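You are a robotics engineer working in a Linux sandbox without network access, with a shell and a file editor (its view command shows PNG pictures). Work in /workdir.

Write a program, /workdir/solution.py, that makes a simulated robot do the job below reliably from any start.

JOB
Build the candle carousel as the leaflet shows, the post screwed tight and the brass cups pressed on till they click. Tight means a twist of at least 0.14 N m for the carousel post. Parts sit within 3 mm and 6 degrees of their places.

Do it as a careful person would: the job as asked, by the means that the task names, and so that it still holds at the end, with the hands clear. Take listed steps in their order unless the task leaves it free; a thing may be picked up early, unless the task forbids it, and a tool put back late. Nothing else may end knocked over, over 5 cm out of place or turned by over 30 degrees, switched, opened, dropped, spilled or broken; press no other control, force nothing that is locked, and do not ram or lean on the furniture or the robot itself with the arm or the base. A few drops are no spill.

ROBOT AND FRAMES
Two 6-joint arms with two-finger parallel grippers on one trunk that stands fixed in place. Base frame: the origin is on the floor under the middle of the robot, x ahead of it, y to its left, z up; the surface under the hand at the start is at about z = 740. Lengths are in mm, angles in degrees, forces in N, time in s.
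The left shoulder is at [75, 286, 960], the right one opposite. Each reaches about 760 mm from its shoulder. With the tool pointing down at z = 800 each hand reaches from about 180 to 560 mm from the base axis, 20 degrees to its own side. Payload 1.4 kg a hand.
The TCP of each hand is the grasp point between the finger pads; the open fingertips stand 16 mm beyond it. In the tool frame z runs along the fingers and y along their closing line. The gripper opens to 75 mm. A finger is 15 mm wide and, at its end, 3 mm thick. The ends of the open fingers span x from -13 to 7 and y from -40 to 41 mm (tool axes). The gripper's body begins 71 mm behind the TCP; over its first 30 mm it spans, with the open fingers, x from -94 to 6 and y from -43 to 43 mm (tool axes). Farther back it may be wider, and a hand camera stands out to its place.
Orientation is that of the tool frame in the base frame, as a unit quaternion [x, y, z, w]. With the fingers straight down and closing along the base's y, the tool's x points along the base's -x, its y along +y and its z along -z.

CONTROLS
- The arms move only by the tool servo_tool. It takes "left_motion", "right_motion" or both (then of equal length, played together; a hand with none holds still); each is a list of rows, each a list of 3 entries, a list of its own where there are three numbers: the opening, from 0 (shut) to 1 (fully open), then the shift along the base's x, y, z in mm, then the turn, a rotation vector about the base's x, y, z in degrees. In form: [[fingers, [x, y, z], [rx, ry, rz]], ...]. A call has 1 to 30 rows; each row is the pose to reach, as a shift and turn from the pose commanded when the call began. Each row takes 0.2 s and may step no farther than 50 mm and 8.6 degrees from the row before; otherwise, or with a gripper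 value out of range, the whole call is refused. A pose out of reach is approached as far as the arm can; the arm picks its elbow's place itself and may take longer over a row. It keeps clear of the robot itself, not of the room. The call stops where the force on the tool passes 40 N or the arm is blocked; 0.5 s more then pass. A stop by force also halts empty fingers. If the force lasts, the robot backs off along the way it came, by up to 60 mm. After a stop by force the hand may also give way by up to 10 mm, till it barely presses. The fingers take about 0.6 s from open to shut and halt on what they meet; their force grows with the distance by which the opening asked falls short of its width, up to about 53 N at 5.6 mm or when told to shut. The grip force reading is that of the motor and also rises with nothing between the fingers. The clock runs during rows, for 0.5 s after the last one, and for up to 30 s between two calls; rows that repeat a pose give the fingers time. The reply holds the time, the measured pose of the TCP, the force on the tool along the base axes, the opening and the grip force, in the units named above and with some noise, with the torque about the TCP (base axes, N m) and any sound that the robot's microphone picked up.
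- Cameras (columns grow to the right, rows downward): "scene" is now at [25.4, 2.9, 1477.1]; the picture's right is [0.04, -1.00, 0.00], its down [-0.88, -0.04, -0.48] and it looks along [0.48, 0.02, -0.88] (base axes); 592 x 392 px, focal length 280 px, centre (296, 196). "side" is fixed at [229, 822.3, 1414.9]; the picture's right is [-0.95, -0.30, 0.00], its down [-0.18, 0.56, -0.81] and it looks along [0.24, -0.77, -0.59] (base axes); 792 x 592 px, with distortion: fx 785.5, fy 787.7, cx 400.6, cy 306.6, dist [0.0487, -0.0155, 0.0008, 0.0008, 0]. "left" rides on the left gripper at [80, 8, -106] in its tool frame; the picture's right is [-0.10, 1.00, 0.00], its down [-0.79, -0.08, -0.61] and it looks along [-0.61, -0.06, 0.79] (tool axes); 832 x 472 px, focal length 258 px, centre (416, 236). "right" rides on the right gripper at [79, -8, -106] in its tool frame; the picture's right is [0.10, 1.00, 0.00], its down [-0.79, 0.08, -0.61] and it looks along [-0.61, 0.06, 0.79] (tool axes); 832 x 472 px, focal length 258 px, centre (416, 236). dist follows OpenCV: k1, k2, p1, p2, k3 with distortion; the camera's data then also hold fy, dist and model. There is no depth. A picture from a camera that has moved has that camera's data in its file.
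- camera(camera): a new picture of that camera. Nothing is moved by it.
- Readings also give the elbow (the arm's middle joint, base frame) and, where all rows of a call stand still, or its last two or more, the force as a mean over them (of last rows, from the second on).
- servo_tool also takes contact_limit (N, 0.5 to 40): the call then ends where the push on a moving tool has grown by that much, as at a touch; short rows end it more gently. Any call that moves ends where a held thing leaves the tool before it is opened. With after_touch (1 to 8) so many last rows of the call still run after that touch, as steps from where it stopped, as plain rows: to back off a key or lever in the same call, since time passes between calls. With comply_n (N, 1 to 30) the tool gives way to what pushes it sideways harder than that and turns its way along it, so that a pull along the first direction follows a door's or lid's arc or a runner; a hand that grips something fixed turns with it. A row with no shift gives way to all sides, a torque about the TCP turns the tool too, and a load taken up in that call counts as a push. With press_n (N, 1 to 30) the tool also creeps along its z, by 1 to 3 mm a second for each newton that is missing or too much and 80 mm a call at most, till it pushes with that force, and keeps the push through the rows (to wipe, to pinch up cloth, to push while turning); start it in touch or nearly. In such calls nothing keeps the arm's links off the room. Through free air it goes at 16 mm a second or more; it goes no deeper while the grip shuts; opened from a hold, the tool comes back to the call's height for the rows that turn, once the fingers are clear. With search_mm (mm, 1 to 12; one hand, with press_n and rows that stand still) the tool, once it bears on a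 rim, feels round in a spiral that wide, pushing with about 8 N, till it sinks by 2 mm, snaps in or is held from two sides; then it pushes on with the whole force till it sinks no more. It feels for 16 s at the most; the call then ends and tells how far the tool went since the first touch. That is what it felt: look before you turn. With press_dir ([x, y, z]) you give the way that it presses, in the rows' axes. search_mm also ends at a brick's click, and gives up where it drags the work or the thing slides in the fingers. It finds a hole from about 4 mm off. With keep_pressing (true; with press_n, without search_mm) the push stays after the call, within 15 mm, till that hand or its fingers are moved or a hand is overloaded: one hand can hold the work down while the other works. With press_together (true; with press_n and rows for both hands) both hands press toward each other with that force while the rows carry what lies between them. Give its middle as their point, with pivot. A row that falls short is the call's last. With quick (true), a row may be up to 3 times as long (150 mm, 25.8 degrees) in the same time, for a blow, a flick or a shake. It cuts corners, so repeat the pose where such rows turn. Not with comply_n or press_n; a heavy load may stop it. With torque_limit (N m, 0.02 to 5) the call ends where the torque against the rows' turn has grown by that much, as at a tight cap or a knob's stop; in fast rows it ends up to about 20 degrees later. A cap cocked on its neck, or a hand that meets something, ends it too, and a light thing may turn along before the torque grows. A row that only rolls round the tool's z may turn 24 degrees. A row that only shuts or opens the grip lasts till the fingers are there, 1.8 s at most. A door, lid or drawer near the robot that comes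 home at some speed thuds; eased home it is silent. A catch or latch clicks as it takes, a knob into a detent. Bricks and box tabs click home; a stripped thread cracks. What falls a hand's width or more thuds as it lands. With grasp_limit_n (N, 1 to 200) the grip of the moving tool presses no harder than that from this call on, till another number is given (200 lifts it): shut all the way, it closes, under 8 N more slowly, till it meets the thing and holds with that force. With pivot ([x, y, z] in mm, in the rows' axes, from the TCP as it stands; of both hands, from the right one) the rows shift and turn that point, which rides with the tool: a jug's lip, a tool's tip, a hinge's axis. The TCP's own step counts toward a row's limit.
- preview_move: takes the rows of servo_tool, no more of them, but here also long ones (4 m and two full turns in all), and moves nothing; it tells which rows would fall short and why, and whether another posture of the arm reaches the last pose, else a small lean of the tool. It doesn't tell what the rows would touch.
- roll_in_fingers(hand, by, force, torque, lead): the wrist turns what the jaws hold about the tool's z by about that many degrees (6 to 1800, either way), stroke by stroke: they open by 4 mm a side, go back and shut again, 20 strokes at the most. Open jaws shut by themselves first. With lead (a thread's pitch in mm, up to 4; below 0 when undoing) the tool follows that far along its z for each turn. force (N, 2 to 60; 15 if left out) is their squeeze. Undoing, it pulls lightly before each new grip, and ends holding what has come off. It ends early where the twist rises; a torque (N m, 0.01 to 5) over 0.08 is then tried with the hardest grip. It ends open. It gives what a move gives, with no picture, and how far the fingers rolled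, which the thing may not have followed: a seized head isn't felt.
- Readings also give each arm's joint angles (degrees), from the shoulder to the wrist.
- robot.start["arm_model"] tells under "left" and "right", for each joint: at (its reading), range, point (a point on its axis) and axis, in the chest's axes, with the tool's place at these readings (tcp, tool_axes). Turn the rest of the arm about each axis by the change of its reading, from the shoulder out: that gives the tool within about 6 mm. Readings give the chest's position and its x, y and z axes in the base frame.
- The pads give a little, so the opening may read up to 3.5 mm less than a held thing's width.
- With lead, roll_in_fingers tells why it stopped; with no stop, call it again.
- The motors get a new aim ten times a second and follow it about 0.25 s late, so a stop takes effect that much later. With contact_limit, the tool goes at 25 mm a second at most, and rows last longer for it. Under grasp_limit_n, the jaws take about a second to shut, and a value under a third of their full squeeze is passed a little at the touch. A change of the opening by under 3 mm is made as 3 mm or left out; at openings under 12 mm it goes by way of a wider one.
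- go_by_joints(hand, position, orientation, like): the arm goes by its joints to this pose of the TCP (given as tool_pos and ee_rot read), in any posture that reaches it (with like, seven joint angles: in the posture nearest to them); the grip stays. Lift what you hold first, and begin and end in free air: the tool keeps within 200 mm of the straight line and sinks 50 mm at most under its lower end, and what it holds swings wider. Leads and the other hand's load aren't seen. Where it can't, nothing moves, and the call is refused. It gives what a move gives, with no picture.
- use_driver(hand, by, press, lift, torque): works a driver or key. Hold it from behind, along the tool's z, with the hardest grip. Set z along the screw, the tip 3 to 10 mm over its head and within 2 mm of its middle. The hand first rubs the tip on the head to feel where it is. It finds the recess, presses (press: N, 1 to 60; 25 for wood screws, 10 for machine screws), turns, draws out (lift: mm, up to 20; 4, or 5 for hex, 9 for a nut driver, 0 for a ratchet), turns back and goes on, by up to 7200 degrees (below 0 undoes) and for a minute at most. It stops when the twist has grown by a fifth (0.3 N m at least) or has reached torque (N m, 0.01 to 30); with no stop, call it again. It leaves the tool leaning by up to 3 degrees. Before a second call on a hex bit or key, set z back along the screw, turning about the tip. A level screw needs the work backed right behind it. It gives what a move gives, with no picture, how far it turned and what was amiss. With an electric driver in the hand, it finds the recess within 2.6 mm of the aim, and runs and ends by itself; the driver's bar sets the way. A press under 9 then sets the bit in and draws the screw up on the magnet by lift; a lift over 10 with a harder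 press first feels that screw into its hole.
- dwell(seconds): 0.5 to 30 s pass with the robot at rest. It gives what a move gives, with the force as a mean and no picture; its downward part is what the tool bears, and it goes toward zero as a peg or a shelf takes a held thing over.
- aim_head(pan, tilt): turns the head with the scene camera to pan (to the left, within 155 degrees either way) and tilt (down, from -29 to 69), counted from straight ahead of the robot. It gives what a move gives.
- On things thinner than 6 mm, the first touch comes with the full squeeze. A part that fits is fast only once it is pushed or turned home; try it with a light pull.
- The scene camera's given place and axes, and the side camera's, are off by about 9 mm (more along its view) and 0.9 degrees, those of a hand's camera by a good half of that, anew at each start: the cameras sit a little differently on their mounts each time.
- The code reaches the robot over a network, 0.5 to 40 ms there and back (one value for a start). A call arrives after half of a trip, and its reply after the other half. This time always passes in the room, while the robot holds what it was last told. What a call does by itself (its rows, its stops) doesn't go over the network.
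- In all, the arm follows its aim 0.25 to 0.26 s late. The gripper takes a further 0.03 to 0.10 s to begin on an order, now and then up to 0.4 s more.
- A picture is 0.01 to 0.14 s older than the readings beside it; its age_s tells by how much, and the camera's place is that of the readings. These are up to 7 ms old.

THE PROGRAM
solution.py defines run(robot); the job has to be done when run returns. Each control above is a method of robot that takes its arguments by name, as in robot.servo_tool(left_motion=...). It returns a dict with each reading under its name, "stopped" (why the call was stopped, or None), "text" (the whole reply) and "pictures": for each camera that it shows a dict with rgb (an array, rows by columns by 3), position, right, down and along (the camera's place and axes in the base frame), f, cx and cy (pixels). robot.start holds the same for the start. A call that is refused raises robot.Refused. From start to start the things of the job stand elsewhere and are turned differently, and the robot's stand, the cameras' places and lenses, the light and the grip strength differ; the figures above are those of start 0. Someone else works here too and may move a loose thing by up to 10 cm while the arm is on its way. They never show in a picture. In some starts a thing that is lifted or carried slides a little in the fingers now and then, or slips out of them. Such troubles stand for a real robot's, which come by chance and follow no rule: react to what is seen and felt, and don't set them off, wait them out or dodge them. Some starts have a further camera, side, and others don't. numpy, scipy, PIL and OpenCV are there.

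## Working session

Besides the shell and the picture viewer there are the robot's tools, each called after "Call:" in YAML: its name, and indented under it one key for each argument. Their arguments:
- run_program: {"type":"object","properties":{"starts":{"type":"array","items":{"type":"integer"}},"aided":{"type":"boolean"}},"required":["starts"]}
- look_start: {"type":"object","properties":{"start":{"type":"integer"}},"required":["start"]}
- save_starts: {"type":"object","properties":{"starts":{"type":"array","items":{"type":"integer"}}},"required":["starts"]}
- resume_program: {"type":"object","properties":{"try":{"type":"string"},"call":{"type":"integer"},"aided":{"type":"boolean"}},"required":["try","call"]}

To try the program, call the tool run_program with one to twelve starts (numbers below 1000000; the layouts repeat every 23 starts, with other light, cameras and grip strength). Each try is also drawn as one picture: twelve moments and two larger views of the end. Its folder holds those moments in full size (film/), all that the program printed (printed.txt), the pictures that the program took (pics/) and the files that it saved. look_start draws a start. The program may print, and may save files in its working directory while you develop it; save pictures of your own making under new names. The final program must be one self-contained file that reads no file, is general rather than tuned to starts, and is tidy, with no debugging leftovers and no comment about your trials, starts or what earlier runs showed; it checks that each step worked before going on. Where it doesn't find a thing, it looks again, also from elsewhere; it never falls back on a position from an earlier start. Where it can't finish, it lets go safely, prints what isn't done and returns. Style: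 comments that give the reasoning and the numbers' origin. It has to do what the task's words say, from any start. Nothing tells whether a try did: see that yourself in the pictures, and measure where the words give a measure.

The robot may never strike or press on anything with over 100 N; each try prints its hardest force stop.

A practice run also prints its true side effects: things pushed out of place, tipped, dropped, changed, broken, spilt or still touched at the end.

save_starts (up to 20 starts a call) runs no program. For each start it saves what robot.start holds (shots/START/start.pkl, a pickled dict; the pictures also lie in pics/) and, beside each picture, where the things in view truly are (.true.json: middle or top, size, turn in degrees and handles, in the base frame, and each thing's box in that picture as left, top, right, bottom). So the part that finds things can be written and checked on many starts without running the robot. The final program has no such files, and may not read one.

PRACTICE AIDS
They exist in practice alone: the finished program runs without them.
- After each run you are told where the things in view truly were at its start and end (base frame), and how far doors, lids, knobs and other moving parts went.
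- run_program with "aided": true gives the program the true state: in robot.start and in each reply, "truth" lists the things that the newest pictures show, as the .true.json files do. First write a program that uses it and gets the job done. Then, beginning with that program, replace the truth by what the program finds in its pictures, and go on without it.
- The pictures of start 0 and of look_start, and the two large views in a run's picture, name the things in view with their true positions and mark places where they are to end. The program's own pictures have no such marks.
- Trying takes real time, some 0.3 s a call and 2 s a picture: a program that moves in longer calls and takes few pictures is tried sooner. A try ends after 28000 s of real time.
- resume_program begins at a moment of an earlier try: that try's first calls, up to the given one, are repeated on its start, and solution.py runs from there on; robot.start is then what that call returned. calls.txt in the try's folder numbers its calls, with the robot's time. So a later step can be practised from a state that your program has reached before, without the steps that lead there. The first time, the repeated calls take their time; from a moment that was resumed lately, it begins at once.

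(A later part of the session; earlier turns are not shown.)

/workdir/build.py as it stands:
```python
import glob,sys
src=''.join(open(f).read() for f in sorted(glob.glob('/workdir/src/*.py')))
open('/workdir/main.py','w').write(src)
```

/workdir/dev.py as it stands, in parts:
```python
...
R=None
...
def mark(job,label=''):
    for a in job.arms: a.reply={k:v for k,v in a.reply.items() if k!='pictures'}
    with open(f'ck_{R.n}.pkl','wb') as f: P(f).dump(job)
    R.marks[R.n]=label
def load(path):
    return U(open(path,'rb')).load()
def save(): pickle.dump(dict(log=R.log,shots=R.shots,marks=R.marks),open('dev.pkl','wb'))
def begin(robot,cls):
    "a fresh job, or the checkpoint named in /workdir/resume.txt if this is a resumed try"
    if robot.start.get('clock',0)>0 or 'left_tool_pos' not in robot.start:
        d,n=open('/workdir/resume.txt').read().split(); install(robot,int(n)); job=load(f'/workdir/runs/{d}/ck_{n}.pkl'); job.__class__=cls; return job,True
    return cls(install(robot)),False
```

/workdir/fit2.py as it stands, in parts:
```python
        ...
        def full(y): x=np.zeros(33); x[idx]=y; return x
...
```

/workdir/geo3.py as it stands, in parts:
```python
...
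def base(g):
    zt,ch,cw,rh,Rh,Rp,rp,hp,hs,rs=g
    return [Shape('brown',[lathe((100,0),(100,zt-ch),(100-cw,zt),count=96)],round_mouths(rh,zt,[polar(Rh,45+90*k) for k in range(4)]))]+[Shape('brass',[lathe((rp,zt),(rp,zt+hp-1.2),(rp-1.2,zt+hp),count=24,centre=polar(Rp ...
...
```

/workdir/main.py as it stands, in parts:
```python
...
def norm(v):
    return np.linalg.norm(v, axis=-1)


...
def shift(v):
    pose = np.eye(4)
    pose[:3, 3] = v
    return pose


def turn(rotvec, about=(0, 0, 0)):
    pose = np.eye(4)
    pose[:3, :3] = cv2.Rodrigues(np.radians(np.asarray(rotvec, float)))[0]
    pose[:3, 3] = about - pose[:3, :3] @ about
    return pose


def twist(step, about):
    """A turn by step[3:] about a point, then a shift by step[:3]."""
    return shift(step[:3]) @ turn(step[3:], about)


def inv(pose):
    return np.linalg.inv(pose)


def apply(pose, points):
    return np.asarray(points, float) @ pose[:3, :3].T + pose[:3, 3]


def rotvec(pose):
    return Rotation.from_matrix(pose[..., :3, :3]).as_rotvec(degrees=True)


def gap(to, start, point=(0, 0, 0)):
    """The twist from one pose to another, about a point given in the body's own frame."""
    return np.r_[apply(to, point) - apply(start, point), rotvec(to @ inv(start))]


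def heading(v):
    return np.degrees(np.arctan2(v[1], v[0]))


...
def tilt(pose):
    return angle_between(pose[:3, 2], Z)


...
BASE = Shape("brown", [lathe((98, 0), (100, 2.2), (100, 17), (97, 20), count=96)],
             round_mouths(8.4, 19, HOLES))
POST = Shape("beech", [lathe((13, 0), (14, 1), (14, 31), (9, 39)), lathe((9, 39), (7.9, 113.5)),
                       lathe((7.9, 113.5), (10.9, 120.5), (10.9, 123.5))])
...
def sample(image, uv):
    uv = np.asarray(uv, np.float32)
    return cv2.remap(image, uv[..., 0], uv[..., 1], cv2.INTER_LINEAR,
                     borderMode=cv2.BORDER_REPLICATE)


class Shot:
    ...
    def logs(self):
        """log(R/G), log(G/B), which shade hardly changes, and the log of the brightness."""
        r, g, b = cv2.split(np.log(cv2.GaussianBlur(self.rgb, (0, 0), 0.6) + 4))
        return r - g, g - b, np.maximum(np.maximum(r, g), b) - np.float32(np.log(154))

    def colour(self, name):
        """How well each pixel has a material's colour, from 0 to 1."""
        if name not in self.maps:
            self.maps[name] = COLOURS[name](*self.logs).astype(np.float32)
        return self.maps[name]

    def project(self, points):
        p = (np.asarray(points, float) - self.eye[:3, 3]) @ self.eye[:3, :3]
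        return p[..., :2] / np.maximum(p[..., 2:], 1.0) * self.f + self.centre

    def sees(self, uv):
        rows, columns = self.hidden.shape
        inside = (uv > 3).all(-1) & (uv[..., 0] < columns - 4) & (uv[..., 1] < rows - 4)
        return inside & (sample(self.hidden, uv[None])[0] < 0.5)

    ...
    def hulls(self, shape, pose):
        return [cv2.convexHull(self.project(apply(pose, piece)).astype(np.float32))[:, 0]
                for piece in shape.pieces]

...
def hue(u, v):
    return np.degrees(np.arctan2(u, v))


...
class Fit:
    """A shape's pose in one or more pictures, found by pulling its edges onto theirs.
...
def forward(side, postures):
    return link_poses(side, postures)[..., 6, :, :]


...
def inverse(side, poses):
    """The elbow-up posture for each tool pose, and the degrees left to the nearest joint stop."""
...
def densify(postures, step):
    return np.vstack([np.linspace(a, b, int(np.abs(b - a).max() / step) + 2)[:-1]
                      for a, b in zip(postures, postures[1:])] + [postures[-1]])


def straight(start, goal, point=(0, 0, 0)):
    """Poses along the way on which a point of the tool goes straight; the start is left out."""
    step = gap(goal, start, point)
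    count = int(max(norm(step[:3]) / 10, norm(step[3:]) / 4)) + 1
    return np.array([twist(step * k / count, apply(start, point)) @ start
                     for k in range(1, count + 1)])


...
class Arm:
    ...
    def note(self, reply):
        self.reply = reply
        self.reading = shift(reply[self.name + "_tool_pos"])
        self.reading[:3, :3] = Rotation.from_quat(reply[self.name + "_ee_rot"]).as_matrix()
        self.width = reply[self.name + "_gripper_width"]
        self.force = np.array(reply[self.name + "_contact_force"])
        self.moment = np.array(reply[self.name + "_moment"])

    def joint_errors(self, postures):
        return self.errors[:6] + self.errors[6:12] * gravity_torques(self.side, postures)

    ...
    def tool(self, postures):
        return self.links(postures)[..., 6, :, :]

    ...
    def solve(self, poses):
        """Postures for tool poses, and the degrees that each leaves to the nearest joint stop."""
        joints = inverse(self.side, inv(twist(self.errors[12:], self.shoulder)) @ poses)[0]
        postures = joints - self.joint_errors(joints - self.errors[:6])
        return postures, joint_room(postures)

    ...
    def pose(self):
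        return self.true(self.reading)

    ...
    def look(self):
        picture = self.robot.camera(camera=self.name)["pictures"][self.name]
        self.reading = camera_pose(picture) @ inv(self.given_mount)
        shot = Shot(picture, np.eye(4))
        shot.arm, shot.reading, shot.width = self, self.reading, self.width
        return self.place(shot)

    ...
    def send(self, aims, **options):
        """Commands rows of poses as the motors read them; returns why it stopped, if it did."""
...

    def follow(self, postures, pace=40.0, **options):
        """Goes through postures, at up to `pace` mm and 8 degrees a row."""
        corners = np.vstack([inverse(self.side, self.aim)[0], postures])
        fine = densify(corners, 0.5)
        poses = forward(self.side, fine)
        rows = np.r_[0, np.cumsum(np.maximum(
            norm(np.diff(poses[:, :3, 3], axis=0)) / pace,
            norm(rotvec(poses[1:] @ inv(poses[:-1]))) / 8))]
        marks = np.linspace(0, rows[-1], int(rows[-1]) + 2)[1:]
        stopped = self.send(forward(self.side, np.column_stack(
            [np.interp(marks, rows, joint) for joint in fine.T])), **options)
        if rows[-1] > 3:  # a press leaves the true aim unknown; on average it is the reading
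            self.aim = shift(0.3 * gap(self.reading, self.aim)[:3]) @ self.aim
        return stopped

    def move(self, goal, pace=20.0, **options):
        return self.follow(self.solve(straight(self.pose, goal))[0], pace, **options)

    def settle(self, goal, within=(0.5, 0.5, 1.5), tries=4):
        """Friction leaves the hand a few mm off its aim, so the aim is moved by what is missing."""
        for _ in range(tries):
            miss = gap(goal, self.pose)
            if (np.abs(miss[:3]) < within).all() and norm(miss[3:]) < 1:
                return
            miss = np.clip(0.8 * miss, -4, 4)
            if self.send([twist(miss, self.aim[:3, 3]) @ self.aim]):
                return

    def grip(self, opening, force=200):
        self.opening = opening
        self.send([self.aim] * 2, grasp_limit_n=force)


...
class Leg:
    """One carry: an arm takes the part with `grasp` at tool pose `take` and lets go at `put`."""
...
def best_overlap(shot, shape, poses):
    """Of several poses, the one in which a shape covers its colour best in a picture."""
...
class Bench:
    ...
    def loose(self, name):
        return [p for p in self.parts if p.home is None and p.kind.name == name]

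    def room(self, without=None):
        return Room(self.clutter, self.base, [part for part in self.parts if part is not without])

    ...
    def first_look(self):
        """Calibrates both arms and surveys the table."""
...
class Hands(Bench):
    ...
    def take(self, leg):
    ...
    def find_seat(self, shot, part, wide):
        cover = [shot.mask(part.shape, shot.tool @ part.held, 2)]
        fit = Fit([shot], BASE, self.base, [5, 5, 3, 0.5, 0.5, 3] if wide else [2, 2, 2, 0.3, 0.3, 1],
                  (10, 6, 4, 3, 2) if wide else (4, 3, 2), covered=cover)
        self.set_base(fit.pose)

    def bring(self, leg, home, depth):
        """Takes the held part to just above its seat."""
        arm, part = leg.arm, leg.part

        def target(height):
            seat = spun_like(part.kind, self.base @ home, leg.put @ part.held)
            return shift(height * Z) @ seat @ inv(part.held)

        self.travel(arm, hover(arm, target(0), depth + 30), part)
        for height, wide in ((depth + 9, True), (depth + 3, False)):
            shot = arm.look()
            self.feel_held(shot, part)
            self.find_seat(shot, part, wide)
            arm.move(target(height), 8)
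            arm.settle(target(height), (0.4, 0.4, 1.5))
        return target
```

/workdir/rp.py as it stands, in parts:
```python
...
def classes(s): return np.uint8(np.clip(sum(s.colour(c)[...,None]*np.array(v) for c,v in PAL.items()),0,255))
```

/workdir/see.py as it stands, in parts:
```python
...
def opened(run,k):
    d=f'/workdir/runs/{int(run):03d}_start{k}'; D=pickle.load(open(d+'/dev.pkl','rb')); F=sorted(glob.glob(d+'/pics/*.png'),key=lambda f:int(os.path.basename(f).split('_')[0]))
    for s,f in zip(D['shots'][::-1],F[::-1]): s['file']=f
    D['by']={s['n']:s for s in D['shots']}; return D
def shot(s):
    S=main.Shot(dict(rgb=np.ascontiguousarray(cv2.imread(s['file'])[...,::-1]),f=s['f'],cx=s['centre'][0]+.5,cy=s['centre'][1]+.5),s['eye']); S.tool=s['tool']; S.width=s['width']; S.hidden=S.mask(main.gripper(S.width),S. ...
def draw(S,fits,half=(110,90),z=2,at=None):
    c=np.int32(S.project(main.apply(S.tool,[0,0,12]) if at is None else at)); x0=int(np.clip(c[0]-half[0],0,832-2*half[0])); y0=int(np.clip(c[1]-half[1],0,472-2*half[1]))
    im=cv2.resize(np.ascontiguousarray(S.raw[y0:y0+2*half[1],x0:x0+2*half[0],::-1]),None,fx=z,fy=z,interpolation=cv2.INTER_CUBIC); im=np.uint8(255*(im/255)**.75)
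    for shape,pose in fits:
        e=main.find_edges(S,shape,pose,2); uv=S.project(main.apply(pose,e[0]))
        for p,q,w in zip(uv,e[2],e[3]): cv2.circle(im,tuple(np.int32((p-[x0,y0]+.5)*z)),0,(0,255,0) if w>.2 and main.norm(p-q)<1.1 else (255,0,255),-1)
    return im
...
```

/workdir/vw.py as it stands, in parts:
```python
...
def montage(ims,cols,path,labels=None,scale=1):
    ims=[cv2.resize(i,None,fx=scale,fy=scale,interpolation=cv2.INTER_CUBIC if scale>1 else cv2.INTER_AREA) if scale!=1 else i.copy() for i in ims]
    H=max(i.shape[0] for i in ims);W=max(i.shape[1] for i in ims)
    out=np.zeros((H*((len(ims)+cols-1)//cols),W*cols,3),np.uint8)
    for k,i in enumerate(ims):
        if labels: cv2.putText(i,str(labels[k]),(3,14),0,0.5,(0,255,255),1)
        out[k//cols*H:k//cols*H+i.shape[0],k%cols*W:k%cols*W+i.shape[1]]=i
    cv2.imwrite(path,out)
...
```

View /workdir/v/a.png

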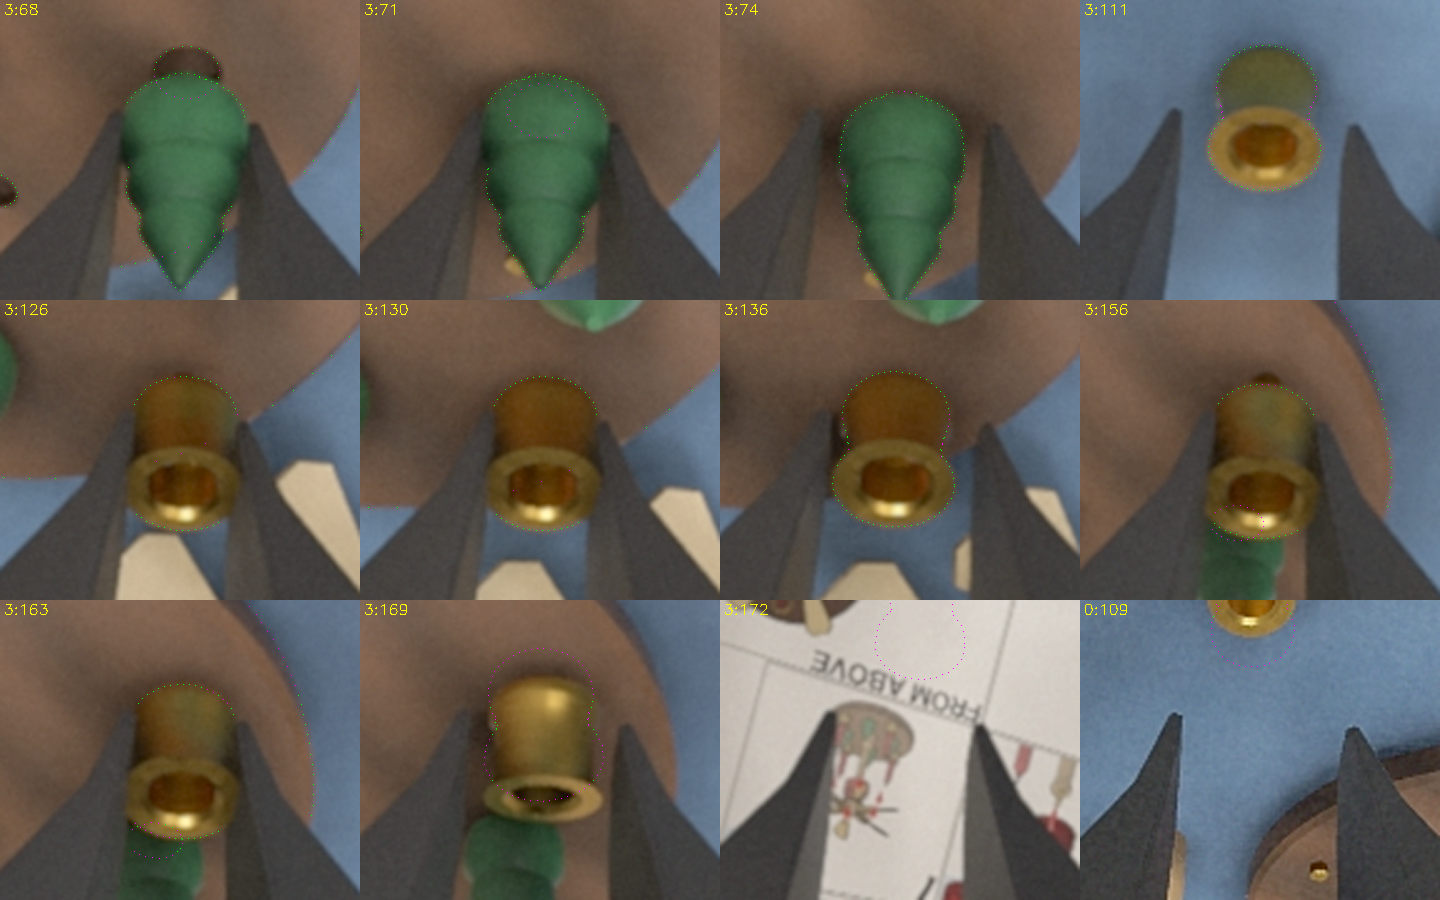

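```bash
cd /workdir; export OMP_NUM_THREADS=1; cat > lg.py <<'E'
"development only: python lg.py RUN START from to"
import sys,see,numpy as np,main
D=see.opened(*sys.argv[1:3]); a,b=map(int,sys.argv[3:5])
for n,name,k,r in D['log']:
    if a<=n<=b and name!='camera':
        h=k.get('hand') or ('left' if 'left_motion' in k else 'right'); rows=k.get(h+'_motion'); extra=[l for l in r['text'].split('\n') if not l.startswith(('left_','right_','left j','right j','clock','chest','head'))]
        print(n,h[0],name[:5] if not rows else '%dx o%.0f %s'%(len(rows),rows[-1][0]*75,np.array(rows[-1][1])),{x:v for x,v in k.items() if 'motion' not in x and x not in('press_dir','hand')} or '','t%.1f'%r['clock'],np.array(r[h+'_tool_pos']),'F',np.array(r[h+'_contact_force']),'Mz',r[h+'_moment'][2],'w',r[h+'_gripper_width'],' | '.join(extra)[:int(sys.argv[5]) if len(sys.argv)>5 else 200])
E
python lg.py 7 3 121 137; python lg.py 7 3 160 168; python - <<'E'
import see,dev,pickle,main,numpy as np
for k in (3,0):
    j=dev.load(f'runs/007_start{k}/ck_50.pkl')
    for p in j.parts:
        if p.kind.name in('post','cup','hub'): print(k,p.kind.name,p.pose[:3,3],round(main.tilt(p.pose)))
E
```

```text
121 r 3x o0 [  1.5   0.6 -17.3]  t160.5 [383.1  29.4 797.1] F [-1.2 -0.4  0. ] Mz 0.0 w 23.3 
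122 r 1x o0 [ 1.2 -0.1  1.5]  t161.2 [384.   29.2 797.9] F [-1.3 -1.5 -0.5] Mz -0.01 w 23.3 
123 r 1x o0 [0.5 0.1 0.9]  t162.0 [384.5  29.1 796.2] F [ 2.2  2.6 -0.4] Mz -0.04 w 23.3 
124 r 1x o0 [0.1 0.1 2.2]  t162.7 [384.3  28.5 796. ] F [0.6 0.8 0. ] Mz -0.02 w 23.3 
125 r 1x o0 [0.2 0.6 2.4]  t163.4 [384.1  28.7 797.6] F [-1.  -0.2  0. ] Mz 0.01 w 23.3 
127 r 2x o0 [ -1.9  -0.5 -12.8]  t164.4 [384.1  29.6 792.8] F [-1.2 -1.1 -0.3] Mz 0.04 w 23.3 
128 r 1x o0 [ 0.5 -0.1  0.2]  t165.1 [384.5  29.4 792.6] F [-1.5 -0.6 -0.3] Mz -0.01 w 23.3 
129 r 5x o0 [0. 0. 0.] {'press_n': 8} t166.6 [384.2  28.8 785.8] F [-0.7 -1.4  3. ] Mz 0.0 w 23.3 
131 r 2x o0 [0. 0. 0.] {'grasp_limit_n': 200} t167.6 [384.1  28.9 785.9] F [-0.1 -1.1  2.8] Mz 0.05 w 23.0 
132 r 8x o0 [0. 0. 0.] {'press_n': 15} t169.7 [384.1  29.  784.8] F [-1.4 -1.1 11.7] Mz 0.02 w 23.0 
133 r 8x o0 [0. 0. 0.] {'press_n': 30} t171.8 [384.   30.2 782.5] F [-6.  -5.4 22.9] Mz 0.01 w 23.0 
134 r 2x o34 [0. 0. 0.] {'grasp_limit_n': 200} t172.6 [382.   29.5 781.8] F [ 3.2  1.1 -0.1] Mz -0.01 w 34.0 stops so far: 1, the hardest at 40 N | stopped in row 1 (right hand): the force on the tool passed its limit at 40 N (the readings are from after the stop); the commanded pose is now the measured one
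135 r 1x o34 [ 0.2 -0.2 15. ]  t173.8 [383.4  30.7 786.2] F [-0.3  0.2 -0.7] Mz -0.03 w 34.2 stops so far: 1, the hardest at 40 N
137 r 1x o34 [ 0.9  1.1 14.6]  t174.6 [386.6  33.2 803.8] F [ 2.   2.6 -0.8] Mz 0.02 w 34.2 stops so far: 1, the hardest at 40 N
160 r 1x o0 [0.2 0.5 1. ]  t199.1 [306.2 -49.9 790.9] F [-0.4 -0.7  0.4] Mz -0.03 w 23.0 stops so far: 1, the hardest at 40 N
161 r 1x o0 [-0.3 -0.5 -0.1]  t199.9 [306.1 -49.9 791. ] F [-1.3 -0.7 -1.1] Mz 0.0 w 23.0 stops so far: 1, the hardest at 40 N
162 r 5x o0 [0. 0. 0.] {'press_n': 8} t201.4 [306.5 -49.7 788.7] F [-0.1 -0.8  5.4] Mz -0.01 w 23.0 stops so far: 1, the hardest at 40 N
164 r 2x o0 [0. 0. 0.] {'grasp_limit_n': 200} t202.3 [306.4 -49.6 788.8] F [ 0.6 -0.3  5.8] Mz 0.02 w 22.8 stops so far: 1, the hardest at 40 N
165 r 8x o0 [0. 0. 0.] {'press_n': 15} t204.5 [306.4 -49.6 788.4] F [-0.7 -1.6 14. ] Mz 0.01 w 22.8 stops so far: 1, the hardest at 40 N
166 r 8x o0 [0. 0. 0.] {'press_n': 30} t206.6 [308.  -47.9 785.7] F [-3.9 -2.5 27.4] Mz -0.01 w 22.8 stops so far: 1, the hardest at 40 N
167 r 2x o34 [0. 0. 0.] {'grasp_limit_n': 200} t207.3 [308.6 -48.  780.6] F [ 1.   0.6 -0.2] Mz -0.01 w 33.8 stops so far: 2, the hardest at 40 N | stopped in row 2 (right hand): the force on the tool passed its limit at 40 N (the readings are from after the stop); the commanded pose is now the measured one
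168 r 1x o34 [ 0.2 -0.2 14.9]  t208.0 [310.  -47.6 789.2] F [ 1.5  0.3 -1.3] Mz -0.03 w 33.8 stops so far: 2, the hardest at 40 N
3 post [ 565.4 -151.7  739.7] 0
3 cup [ 375.  -206.7  740. ] 0
3 cup [ 358.1 -348.1  739.5] 0
3 cup [ 279.2 -226.2  739.6] 0
3 cup [583.7 -49.2 740.1] 0
3 hub [297.9 211.8 738.4] 0
0 post [ 496.7 -142.9  739.1] 0
0 cup [ 348.7 -174.5  739.9] 0
0 cup [ 258.  -283.   739.8] 0
0 cup [ 636.4 -153.5  739.8] 0
0 cup [629.  -64.7 764.3] 180
0 hub [418.8 335.1 737.7] 0
```

```bash
cd /workdir; export OMP_NUM_THREADS=1; python - <<'E'
import see,cv2,vw
D=see.opened(7,3); f=D['shots'][-1]['file']
vw.montage([cv2.imread(f),cv2.imread('runs/007_start3/pics/'+[s for s in D['shots'] if s['arm']=='right'][3]['file'].split('/')[-1])],2,'v/a.png',scale=.8)
E
```

```text
(no output)
```

View /workdir/v/a.png

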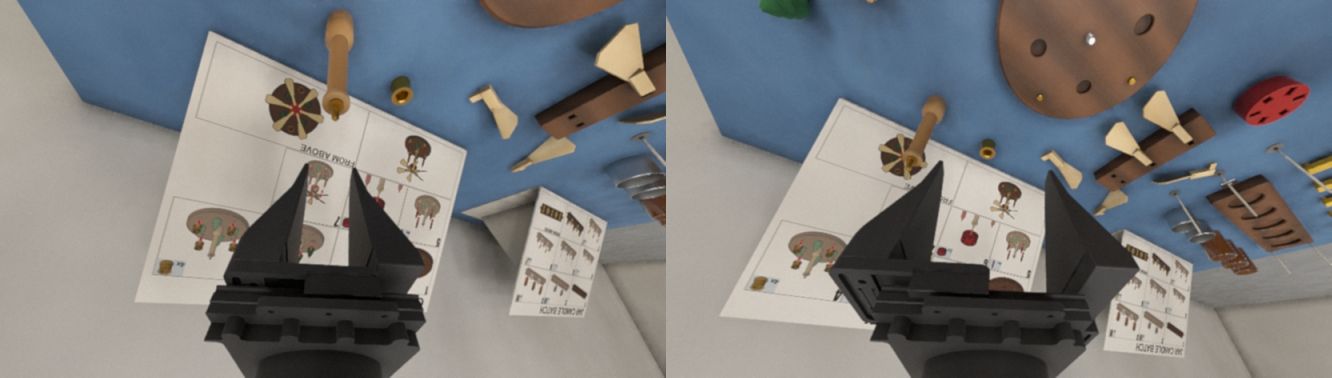

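```bash
cd /workdir; export OMP_NUM_THREADS=1; python - <<'E'
import see,cv2,vw,pickle,dev
from main import *
print([ (f[0][:3,3],f[1:]) for f in pickle.load(open('v/parts_3.pkl','rb'))['post'][:2]])
j=dev.load('runs/007_start3/ck_50.pkl'); D=see.opened(7,3); s=see.shot(D['shots'][-1]); p=j.parts[0].pose
P=np.array([shift([x,y,0])@p for x in range(-90,91,3) for y in range(-90,91,3)]); b=best_overlap(s,POST,P); f=Fit([s],POST,b,[6,6,1.5,.3,.3,6]); print(f.pose[:3,3],f.share)
j=dev.load('runs/007_start0/ck_50.pkl'); D=see.opened(7,0)
E
```

```text
[(array([ 566.1, -148.7,  738.5]), (np.float64(0.7653498351573944), np.float64(0.9521873218872727))), (array([ 464.9, -423.6,  746.8]), (np.float64(0.5586201101541519), np.float64(0.3308049535603715)))]
[ 527.7 -162.5  737.8] 0.40601503759398494
```

```bash
cd /workdir; export OMP_NUM_THREADS=1; python - <<'E'
import see,cv2,vw,pickle,dev,rp
from main import *
j=dev.load('runs/007_start3/ck_50.pkl'); D=see.opened(7,3); s=see.shot(D['shots'][-1]); p=j.parts[0].pose
P=np.array([shift([x,y,0])@p for x in range(-90,91,3) for y in range(-90,91,3)]); b=best_overlap(s,POST,P); f=Fit([s],POST,b,[6,6,1.5,.3,.3,6]); 
c=apply(f.pose,[0,0,90]); a=see.draw(s,[(POST,f.pose),(POST,p)],(60,100),2.5,c)
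u,v=np.int32(s.project(c)); m=cv2.resize(rp.classes(s)[:200,u-60:u+60],None,fx=2.5,fy=2.5)
print([ (round(float(s.logs[0][y,u]),2),round(float(s.logs[1][y,u]),2),int(hue(s.logs[0][y,u],s.logs[1][y,u]))) for y in range(20,125,12)], s.tool[:3,3])
vw.montage([a,m],2,'v/a.png')
E
```

```text
[(0.3, 0.39, 37), (0.3, 0.48, 31), (0.32, 0.48, 33), (0.32, 0.48, 33), (0.3, 0.47, 32), (0.32, 0.47, 34), (0.32, 0.46, 34), (0.32, 0.48, 33), (0.23, 0.37, 31)] [ 559.41 -150.47  902.27]
```

View /workdir/v/a.png

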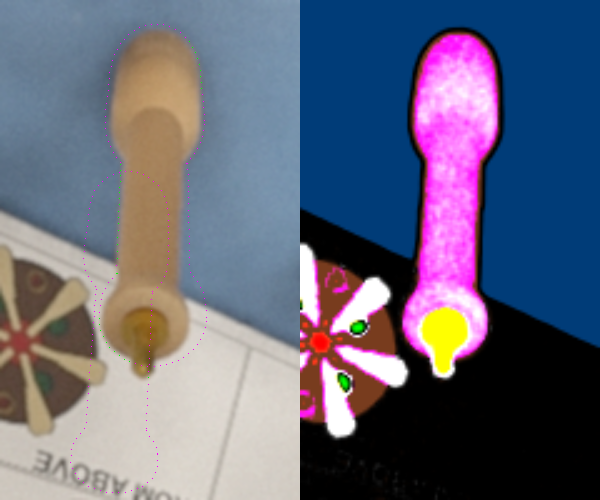

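```bash
cd /workdir; export OMP_NUM_THREADS=1; python - <<'E'
import see,cv2,vw,pickle,dev,rp
from main import *
j=dev.load('runs/007_start3/ck_50.pkl'); D=see.opened(7,3); s=see.shot(D['shots'][-1]); p=j.parts[0].pose
P=np.array([shift([x,y,0])@p for x in range(-90,91,3) for y in range(-90,91,3)]); b=best_overlap(s,POST,P); f=Fit([s],POST,b,[9,9,1.5,5,5,6],(10,8,5,3,2,2)); print(f.pose[:3,3],f.share,rotvec(f.pose))
for q in j.parts:
    if q.kind.name in('cup','vane'):
        if s.sees(s.project(q.pose[None,:3,3])).all(): f=Fit([s],q.shape,q.pose,[6,6,1,2,2,2]); print(q.kind.name,q.pose[:3,3],gap(f.pose,q.pose),round(f.share,2))
import glob
F=sorted(glob.glob('runs/007_start3/film/*')); print(F); vw.montage([cv2.imread(f) for f in F[-4:-2]],2,'v/a.png',scale=.8)
E
```

```text
[ 528.3  -161.61  739.55] 0.3893129770992366 [ 2.15 -0.66 -0.57]
cup [583.67 -49.2  740.13] [ 0.  0.  0. -0.  0. -0.] 0.0
vane [602.34 281.89 746.16] [ 0.  0.  0. -0.  0.  0.] 0.0
vane [539.43  51.57 744.84] [ 0.  0.  0. -0.  0. -0.] 0.0
vane [440.58 171.86 764.63] [-1.23 -5.38 -0.89 -0.79 -0.06  0.12] 0.01
['runs/007_start3/film/00_0s.png', 'runs/007_start3/film/01_12s.png', 'runs/007_start3/film/02_34s.png', 'runs/007_start3/film/03_46s.png', 'runs/007_start3/film/04_59s.png', 'runs/007_start3/film/05_98s.png', 'runs/007_start3/film/06_117s.png', 'runs/007_start3/film/07_130s.png', 'runs/007_start3/film/08_147s.png', 'runs/007_start3/film/09_164s.png', 'runs/007_start3/film/10_193s.png', 'runs/007_start3/film/11_212s.png']
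```

View /workdir/v/a.png

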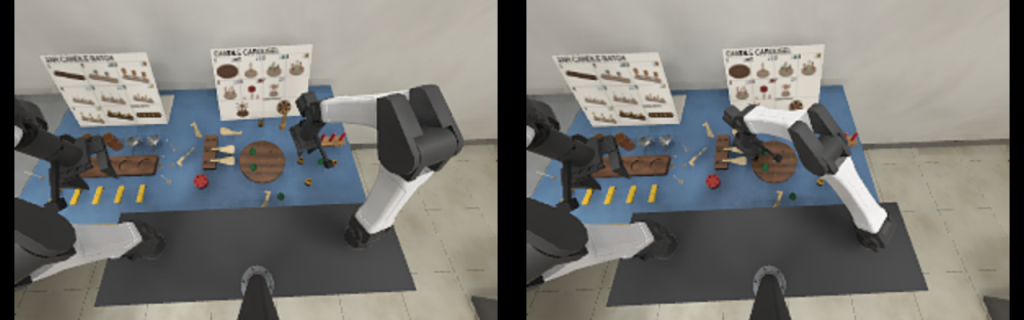

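```bash
cd /workdir; export OMP_NUM_THREADS=1; python lg.py 7 3 168 172; python - <<'E'
import see,json,glob
from main import *
D=see.opened(7,3); r=[l for l in D['log'] if l[0]==171][0][3]; print(r['right_joint angles'],r['right_ee_rot'])
p=shift(r['right_tool_pos']); p[:3,:3]=Rotation.from_quat(r['right_ee_rot']).as_matrix(); print(inverse(-1,p)); print(D['shots'][-1]['file'],D['shots'][-2]['file'], gap(D['shots'][-1]['tool'],p))
print(open(D['shots'][-1]['file'].replace('.png','.json')).read()[:600]); print([l[3] for l in D['log'] if l[0]==172])
E
```

```text
168 r 1x o34 [ 0.2 -0.2 14.9]  t208.0 [310.  -47.6 789.2] F [ 1.5  0.3 -1.3] Mz -0.03 w 33.8 stops so far: 2, the hardest at 40 N
170 r 1x o34 [ 0.9  0.7 18.5]  t208.8 [312.2 -44.5 809.2] F [ 0.1 -0.3 -1.5] Mz 0.0 w 33.8 stops so far: 2, the hardest at 40 N
171 r 9x o30 [ 253.7 -105.7   93.1]  t211.6 [ 560.9 -150.6  898.4] F [-0.5  0.4  0.3] Mz 0.0 w 30.8 stops so far: 2, the hardest at 40 N
[16.0, 63.0, 0.0, 26.7, 74.6, 87.3, -3.3] [-0.17, 0.976, 0.039, 0.134]
(array([16. , 62.7, 27.2, 74.3, 87.2, -3.4]), np.float64(7.221393660583757))
/workdir/runs/007_start3/pics/196_right.png /workdir/runs/007_start3/pics/193_right.png [-1.5  0.1  3.9  0.  -3.9  2.5]
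{"position": [464.7, -196.4, 979.1], "right": [-0.4277, 0.904, 0.0033], "down": [0.5356, 0.2505, 0.8065], "along": [0.7282, 0.3467, -0.5913], "f": 257.8, "cx": 416.0, "cy": 236.0, "age_s": 0.032}
[{'stopped': None, 'text': 'taken', 'taken': ''}]
```

```bash
cd /workdir; export OMP_NUM_THREADS=1; python - <<'E'
import see,cv2,vw,pickle,dev,rp
from main import *
j=dev.load('runs/007_start3/ck_50.pkl'); D=see.opened(7,3); ims=[]
for rec in D['shots'][-1],D['by'][139]:
    s=see.shot(rec); im=np.ascontiguousarray(s.raw[...,::-1])
    for sh,p in [(q.shape,q.pose) for q in j.parts]+[(BASE,j.base)]:
        if (apply(inv(s.eye)@p,sh.corners)[:,2]>20).all():
            for h in s.hulls(sh,p): cv2.polylines(im,[np.int32(h)],True,(0,255,0))
    ims.append(im[:300]); print(rec['file'])
vw.montage(ims,1,'v/a.png')
E
ls runs/007_start3/pics | tail -8
```

```text
/workdir/runs/007_start3/pics/196_right.png
/workdir/runs/007_start3/pics/160_right.png
179_right.json
179_right.png
186_right.json
186_right.png
193_right.json
193_right.png
196_right.json
196_right.png
```

View /workdir/v/a.png

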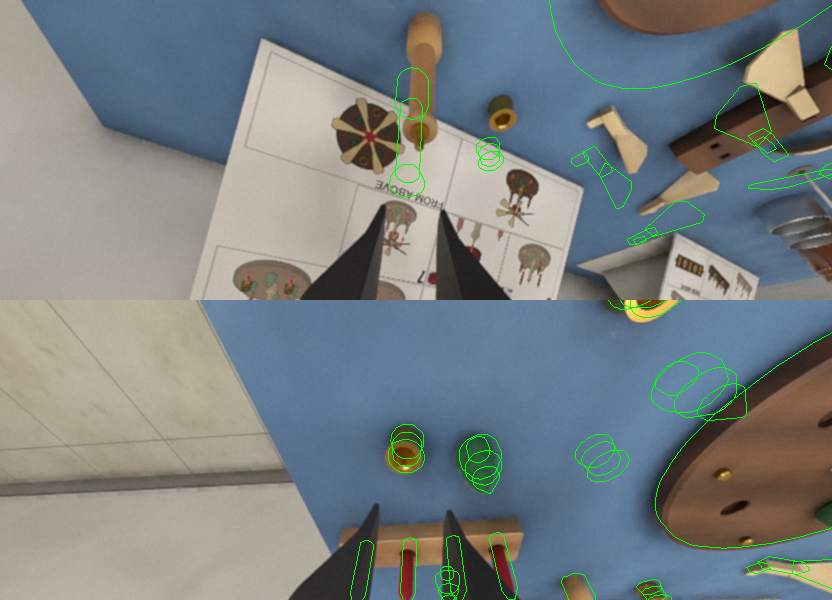

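```bash
cd /workdir; export OMP_NUM_THREADS=1; python - <<'E'
import see,cv2,vw,pickle,dev,rp
from main import *
j=dev.load('runs/007_start3/ck_50.pkl'); D=see.opened(7,3); s=see.shot(D['shots'][-1]); a=j.arms[1]; print(a.errors.round(2))
post=j.parts[0].pose; V=[p for p in j.parts if p.kind.name=='vane']
W=np.array([apply(post,[0,0,124]),apply(post,[0,0,10]),[583.7,-49.2,764]]+[apply(v.pose,[0,0,6]) for v in V if norm(v.pose[:2,3]-[539,51])<10 or norm(v.pose[:2,3]-[440,172])<10]); print(W)
uv=np.array([[421,132],[424,27],[503,119],[600,118],[806,103]],float)
e0=s.eye.copy()
def res(x):
    s.eye=twist(x,s.tool[:3,3])@e0; return np.r_[(s.project(W)-uv).ravel(),x[:3]/30]
S=least_squares(res,np.zeros(6)); print(S.x,S.fun)
for l in D['log']:
    if l[0]==171: print(np.array([r[1]+r[2] for r in l[2]['right_motion']])); print([x for x in l[3]['text'].split('\n') if 'left' not in x])
E
```

```text
[ -0.13   0.73  -0.67  -3.2   -0.28  -2.69  -0.     0.03   0.03   0.27   0.97   0.   -16.22  -1.49  -0.86  -0.11  -1.13  -0.  ]
[[ 565.25 -152.03  863.74]
 [ 565.4  -151.69  749.74]
 [ 583.7   -49.2   764.  ]
 [ 533.57   52.55  745.7 ]
 [ 440.39  171.49  770.61]]
[28.87  5.32 12.61  3.18 -2.91  1.07] [ 0.24 -1.35 -4.29  3.58 -0.57 -0.23  8.94 -5.85 -2.71  3.38  0.96  0.18  0.42]
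[[   2.88    2.7    28.04    0.75   -0.56    0.07]
 [  24.31    5.4    50.27    1.25   -1.01   -1.67]
 [  62.27    6.3    59.13    2.09   -1.89   -4.8 ]
 [ 100.11    1.67   67.33    2.9    -2.85   -8.01]
 [ 136.96   -8.7    74.72    3.67   -3.9   -11.31]
 [ 171.83  -24.89   81.16    4.38   -5.05  -14.68]
 [ 203.66  -46.76   86.48    5.02   -6.28  -18.14]
 [ 231.3   -73.93   90.52    5.59   -7.61  -21.66]
 [ 253.68 -105.72   93.14    6.08   -9.03  -25.23]]
['clock: 211.6', 'right_tool_pos: [560.9, -150.6, 898.4]', 'right_ee_rot: [-0.17, 0.976, 0.039, 0.134]', 'right_contact_force: [-0.5, 0.4, 0.3]', 'right_moment: [0.04, 0.04, 0.0]', 'right_gripper_width: 30.8', 'right_gripper_force: 0.2', 'right_joint angles: [16.0, 63.0, 0.0, 26.7, 74.6, 87.3, -3.3]', 'right_elbow: [305.0, -229.0, 1080.1]', "right joints allow a turn about the tool's z of: [120.0, -110.0]", 'chest position: [0.0, -0.1, 960.0]', 'chest axes: [[1.0, 0.0, 0.0], [0.0, 1.0, 0.0], [0.0, 0.0, 1.0]]', 'head pan, tilt: [-2.3, 63.5]', 'stops so far: 2, the hardest at 40 N']
```

```bash
cd /workdir; export OMP_NUM_THREADS=1; python - <<'E'
import see,cv2,vw,pickle,dev,rp
from main import *
j=dev.load('runs/007_start3/ck_50.pkl'); D=see.opened(7,3); s=see.shot(D['shots'][-1]); a=j.arms[1]
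things=[(p.shape,p.pose) for p in j.parts if p.kind.name in('post','vane','cup') and s.sees(s.project(p.pose[None,:3,3])).all()]; print(len(things))
q=a.solve(s.tool)[0]; q=q+a.joint_errors(q); foot=twist(a.errors[12:],a.shoulder); e0=s.eye.copy()
def cost(x):
    s.eye=foot@forward(-1,q+x)@a.mount; c=0
    for k,(sh,p) in enumerate(things):
        m=B[sh.colour]; c+=sample(m,s.project(apply(p,sh.core))[None]).mean()
    return c
B={n:cv2.GaussianBlur(s.colour(n),(0,0),3) for n in('beech','birch','brass')}
for k in range(6):
    r=[(cost(np.eye(6)[k]*d),d) for d in np.arange(-15,15,.5)]; print(k,max(r))
from scipy.optimize import minimize
r=max(((cost(np.array([u,0,0,d,v,0])),u,d,v) for u in np.arange(-3,3.1,1) for d in np.arange(-15,15,1) for v in range(-6,7))); print(r)
S=minimize(lambda x:-cost(x),[r[1],0,0,r[2],r[3],0],method='Powell'); print(S.x,S.fun)
E
```

```text
5
0 (np.float32(0.7780384), np.float64(-3.0))
1 (np.float32(1.9361038), np.float64(-5.0))
2 (np.float32(3.8977547), np.float64(-5.5))
3 (np.float32(2.5418835), np.float64(-5.0))
4 (np.float32(0.7187775), np.float64(3.5))
5 (np.float32(1.6435971), np.float64(8.5))
(np.float32(3.6874318), np.float64(-1.0), np.int64(-5), -3)
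[-1.55 -1.59  1.03 -4.12 -2.5   0.04] -3.978023
```

```bash
cd /workdir; cp solution.py exp1.py; echo "007_start3 50" > resume.txt; cat > solution.py <<'E'
import sys; sys.path.insert(0,'/workdir')
from main import *
import dev,traceback
def run(robot):
  job,resumed=dev.begin(robot,Hands)
  try:
    a=job.arms[1]; a.note(robot.start); a.aim=a.reading; a.opening=31; post=job.parts[0].pose
    def chk(t):
        s=a.look(); P=np.array([shift([x,y,0])@post for x in range(-60,61,3) for y in range(-60,61,3)]); b=best_overlap(s,POST,P); f=Fit([s],POST,b,[9,9,9,5,5,6],(10,8,5,3,2,2)); print(t,a.posture,gap(f.pose,post),round(f.share,2),a.reading[:3,3])
    chk('now'); dev.R.dwell(seconds=1); chk('1s'); dev.R.dwell(seconds=3); chk('4s')
    p=a.pose
    for d in (-20,-40,-80,0,10):
        a.move(shift([d,0,0])@p); chk(d)
  except Exception: traceback.print_exc(file=sys.stdout)
  finally: dev.save()
E
```

```text
(no output)
```

Call:
resume_program:
  try: "007_start3"
  call: 171

```text
start 3: the program ran to its end; ended at 223 s after 15 calls; force stops 2, the hardest at 40 N; side effects: none; picture: runs/008_start3/film.png
truly, at the start (base frame, mm): carousel base middle [384.0, -41.0, 757.0], turned -90.0 degrees; red taper candle middle [467.0, -265.0, 785.0], turned -88.0 degrees; wax fir tree middle [224.0, -106.0, 768.0], turned -147.0 degrees; red taper candle middle [469.0, -310.0, 785.0], turned -88.0 degrees; wax fir tree middle [536.0, -315.0, 768.0], turned -125.0 degrees; red taper candle middle [471.0, -355.0, 785.0], turned -88.0 degrees; wax fir tree middle [328.0, -180.0, 768.0], turned 99.0 degrees; red taper candle middle [472.0, -400.0, 785.0], turned -88.0 degrees; wax fir tree middle [368.0, -295.0, 768.0], turned 103.0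 degrees; rotor hub middle [298.0, 212.0, 755.0], turned -80.0 degrees; rotor vane middle [424.0, 291.0, 750.0], turned -41.0 degrees; rotor vane middle [203.0, -41.0, 750.0], turned 158.0 degrees; rotor vane middle [546.0, 97.0, 750.0], turned 80.0 degrees; rotor vane middle [384.0, 128.0, 764.0], turned -90.0 degrees; rotor vane middle [440.0, 128.0, 764.0], turned -90.0 degrees; rotor vane middle [562.0, 265.0, 750.0], turned -157.0 degrees
truly, at the end (base frame, mm): carousel base middle [385.0, -41.0, 757.0], turned -90.0 degrees; red taper candle middle [467.0, -265.0, 785.0], turned -88.0 degrees; wax fir tree middle [224.0, -106.0, 768.0], turned -147.0 degrees; red taper candle middle [469.0, -310.0, 785.0], turned -88.0 degrees; wax fir tree middle [422.0, -2.0, 783.0], turned -84.0 degrees; red taper candle middle [471.0, -355.0, 785.0], turned -88.0 degrees; wax fir tree middle [346.0, -3.0, 783.0], turned 120.0 degrees; red taper candle middle [472.0, -400.0, 785.0], turned -88.0 degrees; wax fir tree middle [368.0, -295.0, 768.0], turned 103.0 degrees; rotor hub middle [298.0, 212.0, 755.0], turned -80.0 degrees; rotor vane middle [424.0, 291.0, 750.0], turned -41.0 degrees; rotor vane middle [203.0, -41.0, 750.0], turned 158.0 degrees; rotor vane middle [546.0, 97.0, 750.0], turned 80.0 degrees; rotor vane middle [384.0, 128.0, 764.0], turned -90.0 degrees; rotor vane middle [440.0, 128.0, 764.0], turned -90.0 degrees; rotor vane middle [562.0, 265.0, 750.0], turned -157.0 degrees
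now [16.1 62.4 27.8 74.  87.3 -3.3] [-31.7  -6.9 -25.7  -1.2   4.4   0.5] 0.97 [ 560.7 -150.6  898.2]
1s [16.  63.7 26.7 73.7 87.3 -3.4] [ 4.1  2.9 -0.6 -0.   0.   0.6] 0.95 [ 563.7 -150.4  891.7]
4s [16.  63.8 26.7 73.8 87.3 -3.4] [ 5.8  3.7  0.4  0.  -0.1  0.2] 0.94 [ 563.3 -150.3  891.3]
-20 [16.4 51.7 48.4 61.3 87.4 -3.3] [40.3 15.4 17.8  2.4 -7.2  2. ] 0.78 [ 551.3 -150.   898.1]
-40 [17.  45.9 60.3 57.4 87.4 -2.9] [51.  20.5  6.9 -1.4  2.8  0.4] 0.65 [ 524.7 -152.5  890. ]
-80 [18.4 35.8 77.3 50.4 87.9 -1.2] [ 1.8  1.8 -1.2  0.2 -0.2  0.2] 0.97 [ 484.7 -153.1  890.1]
0 [16.  63.2 27.4 73.  87.4 -3.5] [-23.7  -7.  -20.6  -0.9   3.2   0.2] 0.97 [ 565.2 -149.8  893.6]
10 [15.8 67.7 23.2 75.3 87.3 -3.7] [-46.3 -13.2 -39.1  -2.3   7.3  -5.4] 0.97 [ 563.8 -152.5  872.4]
```

```bash
cd /workdir; python - <<'E'
s=open('src/d_arm.py').read()
a=s.index("    def follow("); b=s.index("    def settle(")
s=s[:a]+'''    def follow(self, postures, pace=1.0, **options):
        """Goes through postures, at that share of the top speed, easing in and out.

        Joints that are stopped from more than about 30 degrees a second swing on by degrees
        that the readings don't show, above all the elbow when it is nearly straight.
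        """
        fine = densify(np.vstack([inverse(self.side, self.aim)[0], postures]), 0.5)
        poses = forward(self.side, fine)
        length = np.r_[0, np.cumsum(np.maximum.reduce([
            norm(np.diff(poses[:, :3, 3], axis=0)) / 42, norm(rotvec(poses[1:] @ inv(poses[:-1]))) / 8,
            np.abs(np.diff(fine, axis=0))[:, :4].max(1) / 6]))]
        for count in itertools.count(1):
            k = np.arange(1, count + 1)
            done = np.cumsum(np.minimum.reduce([np.full(count, pace), 0.35 * k, 0.2 * k[::-1]]))
            if done[-1] >= length[-1]:
                break
        stopped = self.send(forward(self.side, np.column_stack(
            [np.interp(done / done[-1] * length[-1], length, joint) for joint in fine.T])), **options)
        if length[-1] > 3:  # a press leaves the true aim unknown; on average it is the reading
            self.aim = shift(0.3 * gap(self.reading, self.aim)[:3]) @ self.aim
        return stopped

    def move(self, goal, pace=0.4, **options):
        return self.follow(self.solve(straight(self.pose, goal))[0], pace, **options)

'''+s[b:]
open('src/d_arm.py','w').write(s)
s=open('src/j_handle.py').read()
s=s.replace("arm.move(target(height), 8)","arm.move(target(height), 0.2)")
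open('src/j_handle.py','w').write(s)
E
python build.py; echo "007_start3 161" > resume.txt; cat > solution.py <<'E'
import sys; sys.path.insert(0,'/workdir')
from main import *
import dev,traceback
def run(robot):
  job,resumed=dev.begin(robot,Hands)
  try:
    a=job.arms[1]
    a.grip(0,200)
    a.send([a.aim]*3,press_n=30,press_dir=[0,0,-1],search_mm=4); a.look()
    a.send([a.aim]*15,press_n=30,press_dir=[0,0,-1]); a.look()
    a.send([a.aim]*10,press_n=1,press_dir=[0,0,-1])
    for k in range(4): a.send([shift(3*Z)@a.aim])
    a.look()
  except Exception: traceback.print_exc(file=sys.stdout)
  finally: dev.save()
E
```

```text
(no output)
```

Call:
resume_program:
  try: "007_start3"
  call: 161

```text
start 3: the program ran to its end; ended at 227 s after 11 calls; force stops 1, the hardest at 40 N; side effects: cr cup3 is still touched; picture: runs/009_start3/film.png
truly, at the start (base frame, mm): carousel base middle [384.0, -41.0, 757.0], turned -90.0 degrees; red taper candle middle [467.0, -265.0, 785.0], turned -88.0 degrees; wax fir tree middle [224.0, -106.0, 768.0], turned -147.0 degrees; red taper candle middle [469.0, -310.0, 785.0], turned -88.0 degrees; wax fir tree middle [536.0, -315.0, 768.0], turned -125.0 degrees; red taper candle middle [471.0, -355.0, 785.0], turned -88.0 degrees; wax fir tree middle [328.0, -180.0, 768.0], turned 99.0 degrees; red taper candle middle [472.0, -400.0, 785.0], turned -88.0 degrees; wax fir tree middle [368.0, -295.0, 768.0], turned 103.0 degrees; rotor hub middle [298.0, 212.0, 755.0], turned -80.0 degrees; rotor vane middle [424.0, 291.0, 750.0], turned -41.0 degrees; rotor vane middle [203.0, -41.0, 750.0], turned 158.0 degrees; rotor vane middle [546.0, 97.0, 750.0], turned 80.0 degrees; rotor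 vane middle [384.0, 128.0, 764.0], turned -90.0 degrees; rotor vane middle [440.0, 128.0, 764.0], turned -90.0 degrees; rotor vane middle [562.0, 265.0, 750.0], turned -157.0 degrees
truly, at the end (base frame, mm): carousel base middle [385.0, -40.0, 757.0], turned -90.0 degrees; red taper candle middle [467.0, -265.0, 785.0], turned -88.0 degrees; wax fir tree middle [224.0, -106.0, 768.0], turned -147.0 degrees; red taper candle middle [469.0, -310.0, 785.0], turned -88.0 degrees; wax fir tree middle [423.0, -2.0, 783.0], turned -84.0 degrees; red taper candle middle [471.0, -355.0, 785.0], turned -88.0 degrees; wax fir tree middle [346.0, -2.0, 783.0], turned 120.0 degrees; red taper candle middle [472.0, -400.0, 785.0], turned -88.0 degrees; wax fir tree middle [368.0, -295.0, 768.0], turned 103.0 degrees; rotor hub middle [298.0, 212.0, 755.0], turned -80.0 degrees; rotor vane middle [424.0, 291.0, 750.0], turned -41.0 degrees; rotor vane middle [203.0, -41.0, 750.0], turned 158.0 degrees; rotor vane middle [546.0, 97.0, 750.0], turned 80.0 degrees; rotor vane middle [384.0, 128.0, 764.0], turned -90.0 degrees; rotor vane middle [440.0, 128.0, 764.0], turned -90.0 degrees; rotor vane middle [562.0, 265.0, 750.0], turned -157.0 degrees
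```

```bash
cd /workdir; export OMP_NUM_THREADS=1; python lg.py 9 3 0 999 500
```

```text
162 r 2x o0 [0. 0. 0.] {'grasp_limit_n': 200} t200.8 [306.5 -50.1 791.2] F [-0.6  0.2 -0.9] Mz -0.01 w 22.8 stops so far: 1, the hardest at 40 N
163 r 3x o0 [0. 0. 0.] {'press_n': 30, 'search_mm': 4} t218.3 [305.  -51.4 783.4] F [-1.9 -1.2  9.4] Mz 0.05 w 22.8 the right tool went since the first touch: [-0.3, 0.1, 0.0] | stops so far: 1, the hardest at 40 N
165 r 15x o0 [0. 0. 0.] {'press_n': 30} t221.8 [304.7 -51.7 781.6] F [-5.6 -5.2 29.3] Mz -0.03 w 22.8 heard: snap | stops so far: 1, the hardest at 40 N
167 r 10x o0 [0. 0. 0.] {'press_n': 1} t224.4 [304.9 -51.6 782.8] F [-1.3  0.4  5.5] Mz -0.05 w 22.8 stops so far: 1, the hardest at 40 N
168 r 1x o0 [0. 0. 3.]  t225.1 [304.7 -51.4 782.9] F [0.6 0.9 4.2] Mz -0.02 w 22.8 stops so far: 1, the hardest at 40 N
169 r 1x o0 [0. 0. 3.]  t225.8 [304.7 -51.4 783. ] F [0.2 0.7 1.9] Mz -0.04 w 22.8 stops so far: 1, the hardest at 40 N
170 r 1x o0 [0. 0. 3.]  t226.5 [305.6 -52.3 783.1] F [-0.4  0.3 -2.1] Mz -0.01 w 22.8 stops so far: 1, the hardest at 40 N
171 r 1x o0 [0. 0. 3.]  t227.2 [304.7 -51.2 783.2] F [-0.8  0.  -1.5] Mz 0.02 w 22.8 stops so far: 1, the hardest at 40 N
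```

```bash
cd /workdir; echo "007_start3 50" > resume.txt; cat > solution.py <<'E'
import sys; sys.path.insert(0,'/workdir')
from main import *
import dev,traceback
def run(robot):
  job,resumed=dev.begin(robot,Hands)
  try:
    if not resumed: job.first_look(); dev.mark(job)
    home=shift(20*Z); depth=14
    p=job.loose('post')[0]; leg=Leg(job.arms,p,[job.base@home],job.room(p))
    arm,part=leg.arm,leg.part; job.take(leg); target=job.bring(leg,home,depth); job.cur=leg; dev.mark(job); print('over',dev.R.n)
    def see(t):
        s=arm.look(); job.find_seat(s,part,False); f=Fit([s],POST,job.base@home,[2,2,10,2,2,1],(12,8,5,3,2),start=s.tool@part.held if t=='press' else None)
        print(dev.R.n,t,'post',gap(f.pose,job.base@home),round(f.share,2),'base',job.base[:2,3],round(heading(job.base[:,0]),1),arm.force,arm.moment,[l for l in arm.reply['text'].split('\n') if 'heard' in l],arm.reply['stopped'])
    arm.send([arm.aim]*8,press_n=6,press_dir=[0,0,-1]); see('press'); dev.mark(job)
    axis=job.base[:3,3]; t0=arm.pose; A=np.arange(-180,181,5.); Q,sl=arm.solve(np.array([turn(a*Z,axis)@t0 for a in A])); ok=sl>4; i=36; lo=i;hi=i
    while lo>0 and ok[lo-1]: lo-=1
    while hi<72 and ok[hi+1]: hi+=1
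    print('range',A[lo],A[hi]); at=i
    for k in range(7):
        Q=arm.solve(np.array([shift((arm.pose[2,3]-t0[2,3])*Z)@turn(a*Z,axis)@t0 for a in A]))[0]
        arm.follow(Q[lo:at+1][::-1],.8,press_n=6,press_dir=[0,0,-1]); see('turned')
        arm.send([arm.aim]*3,press_n=1,press_dir=[0,0,-1]); arm.grip(28); arm.follow(Q[lo:hi+1]); at=hi; arm.grip(0,25); dev.mark(job)
  except Exception: traceback.print_exc(file=sys.stdout)
  finally: dev.save()
E
```

```text
(no output)
```

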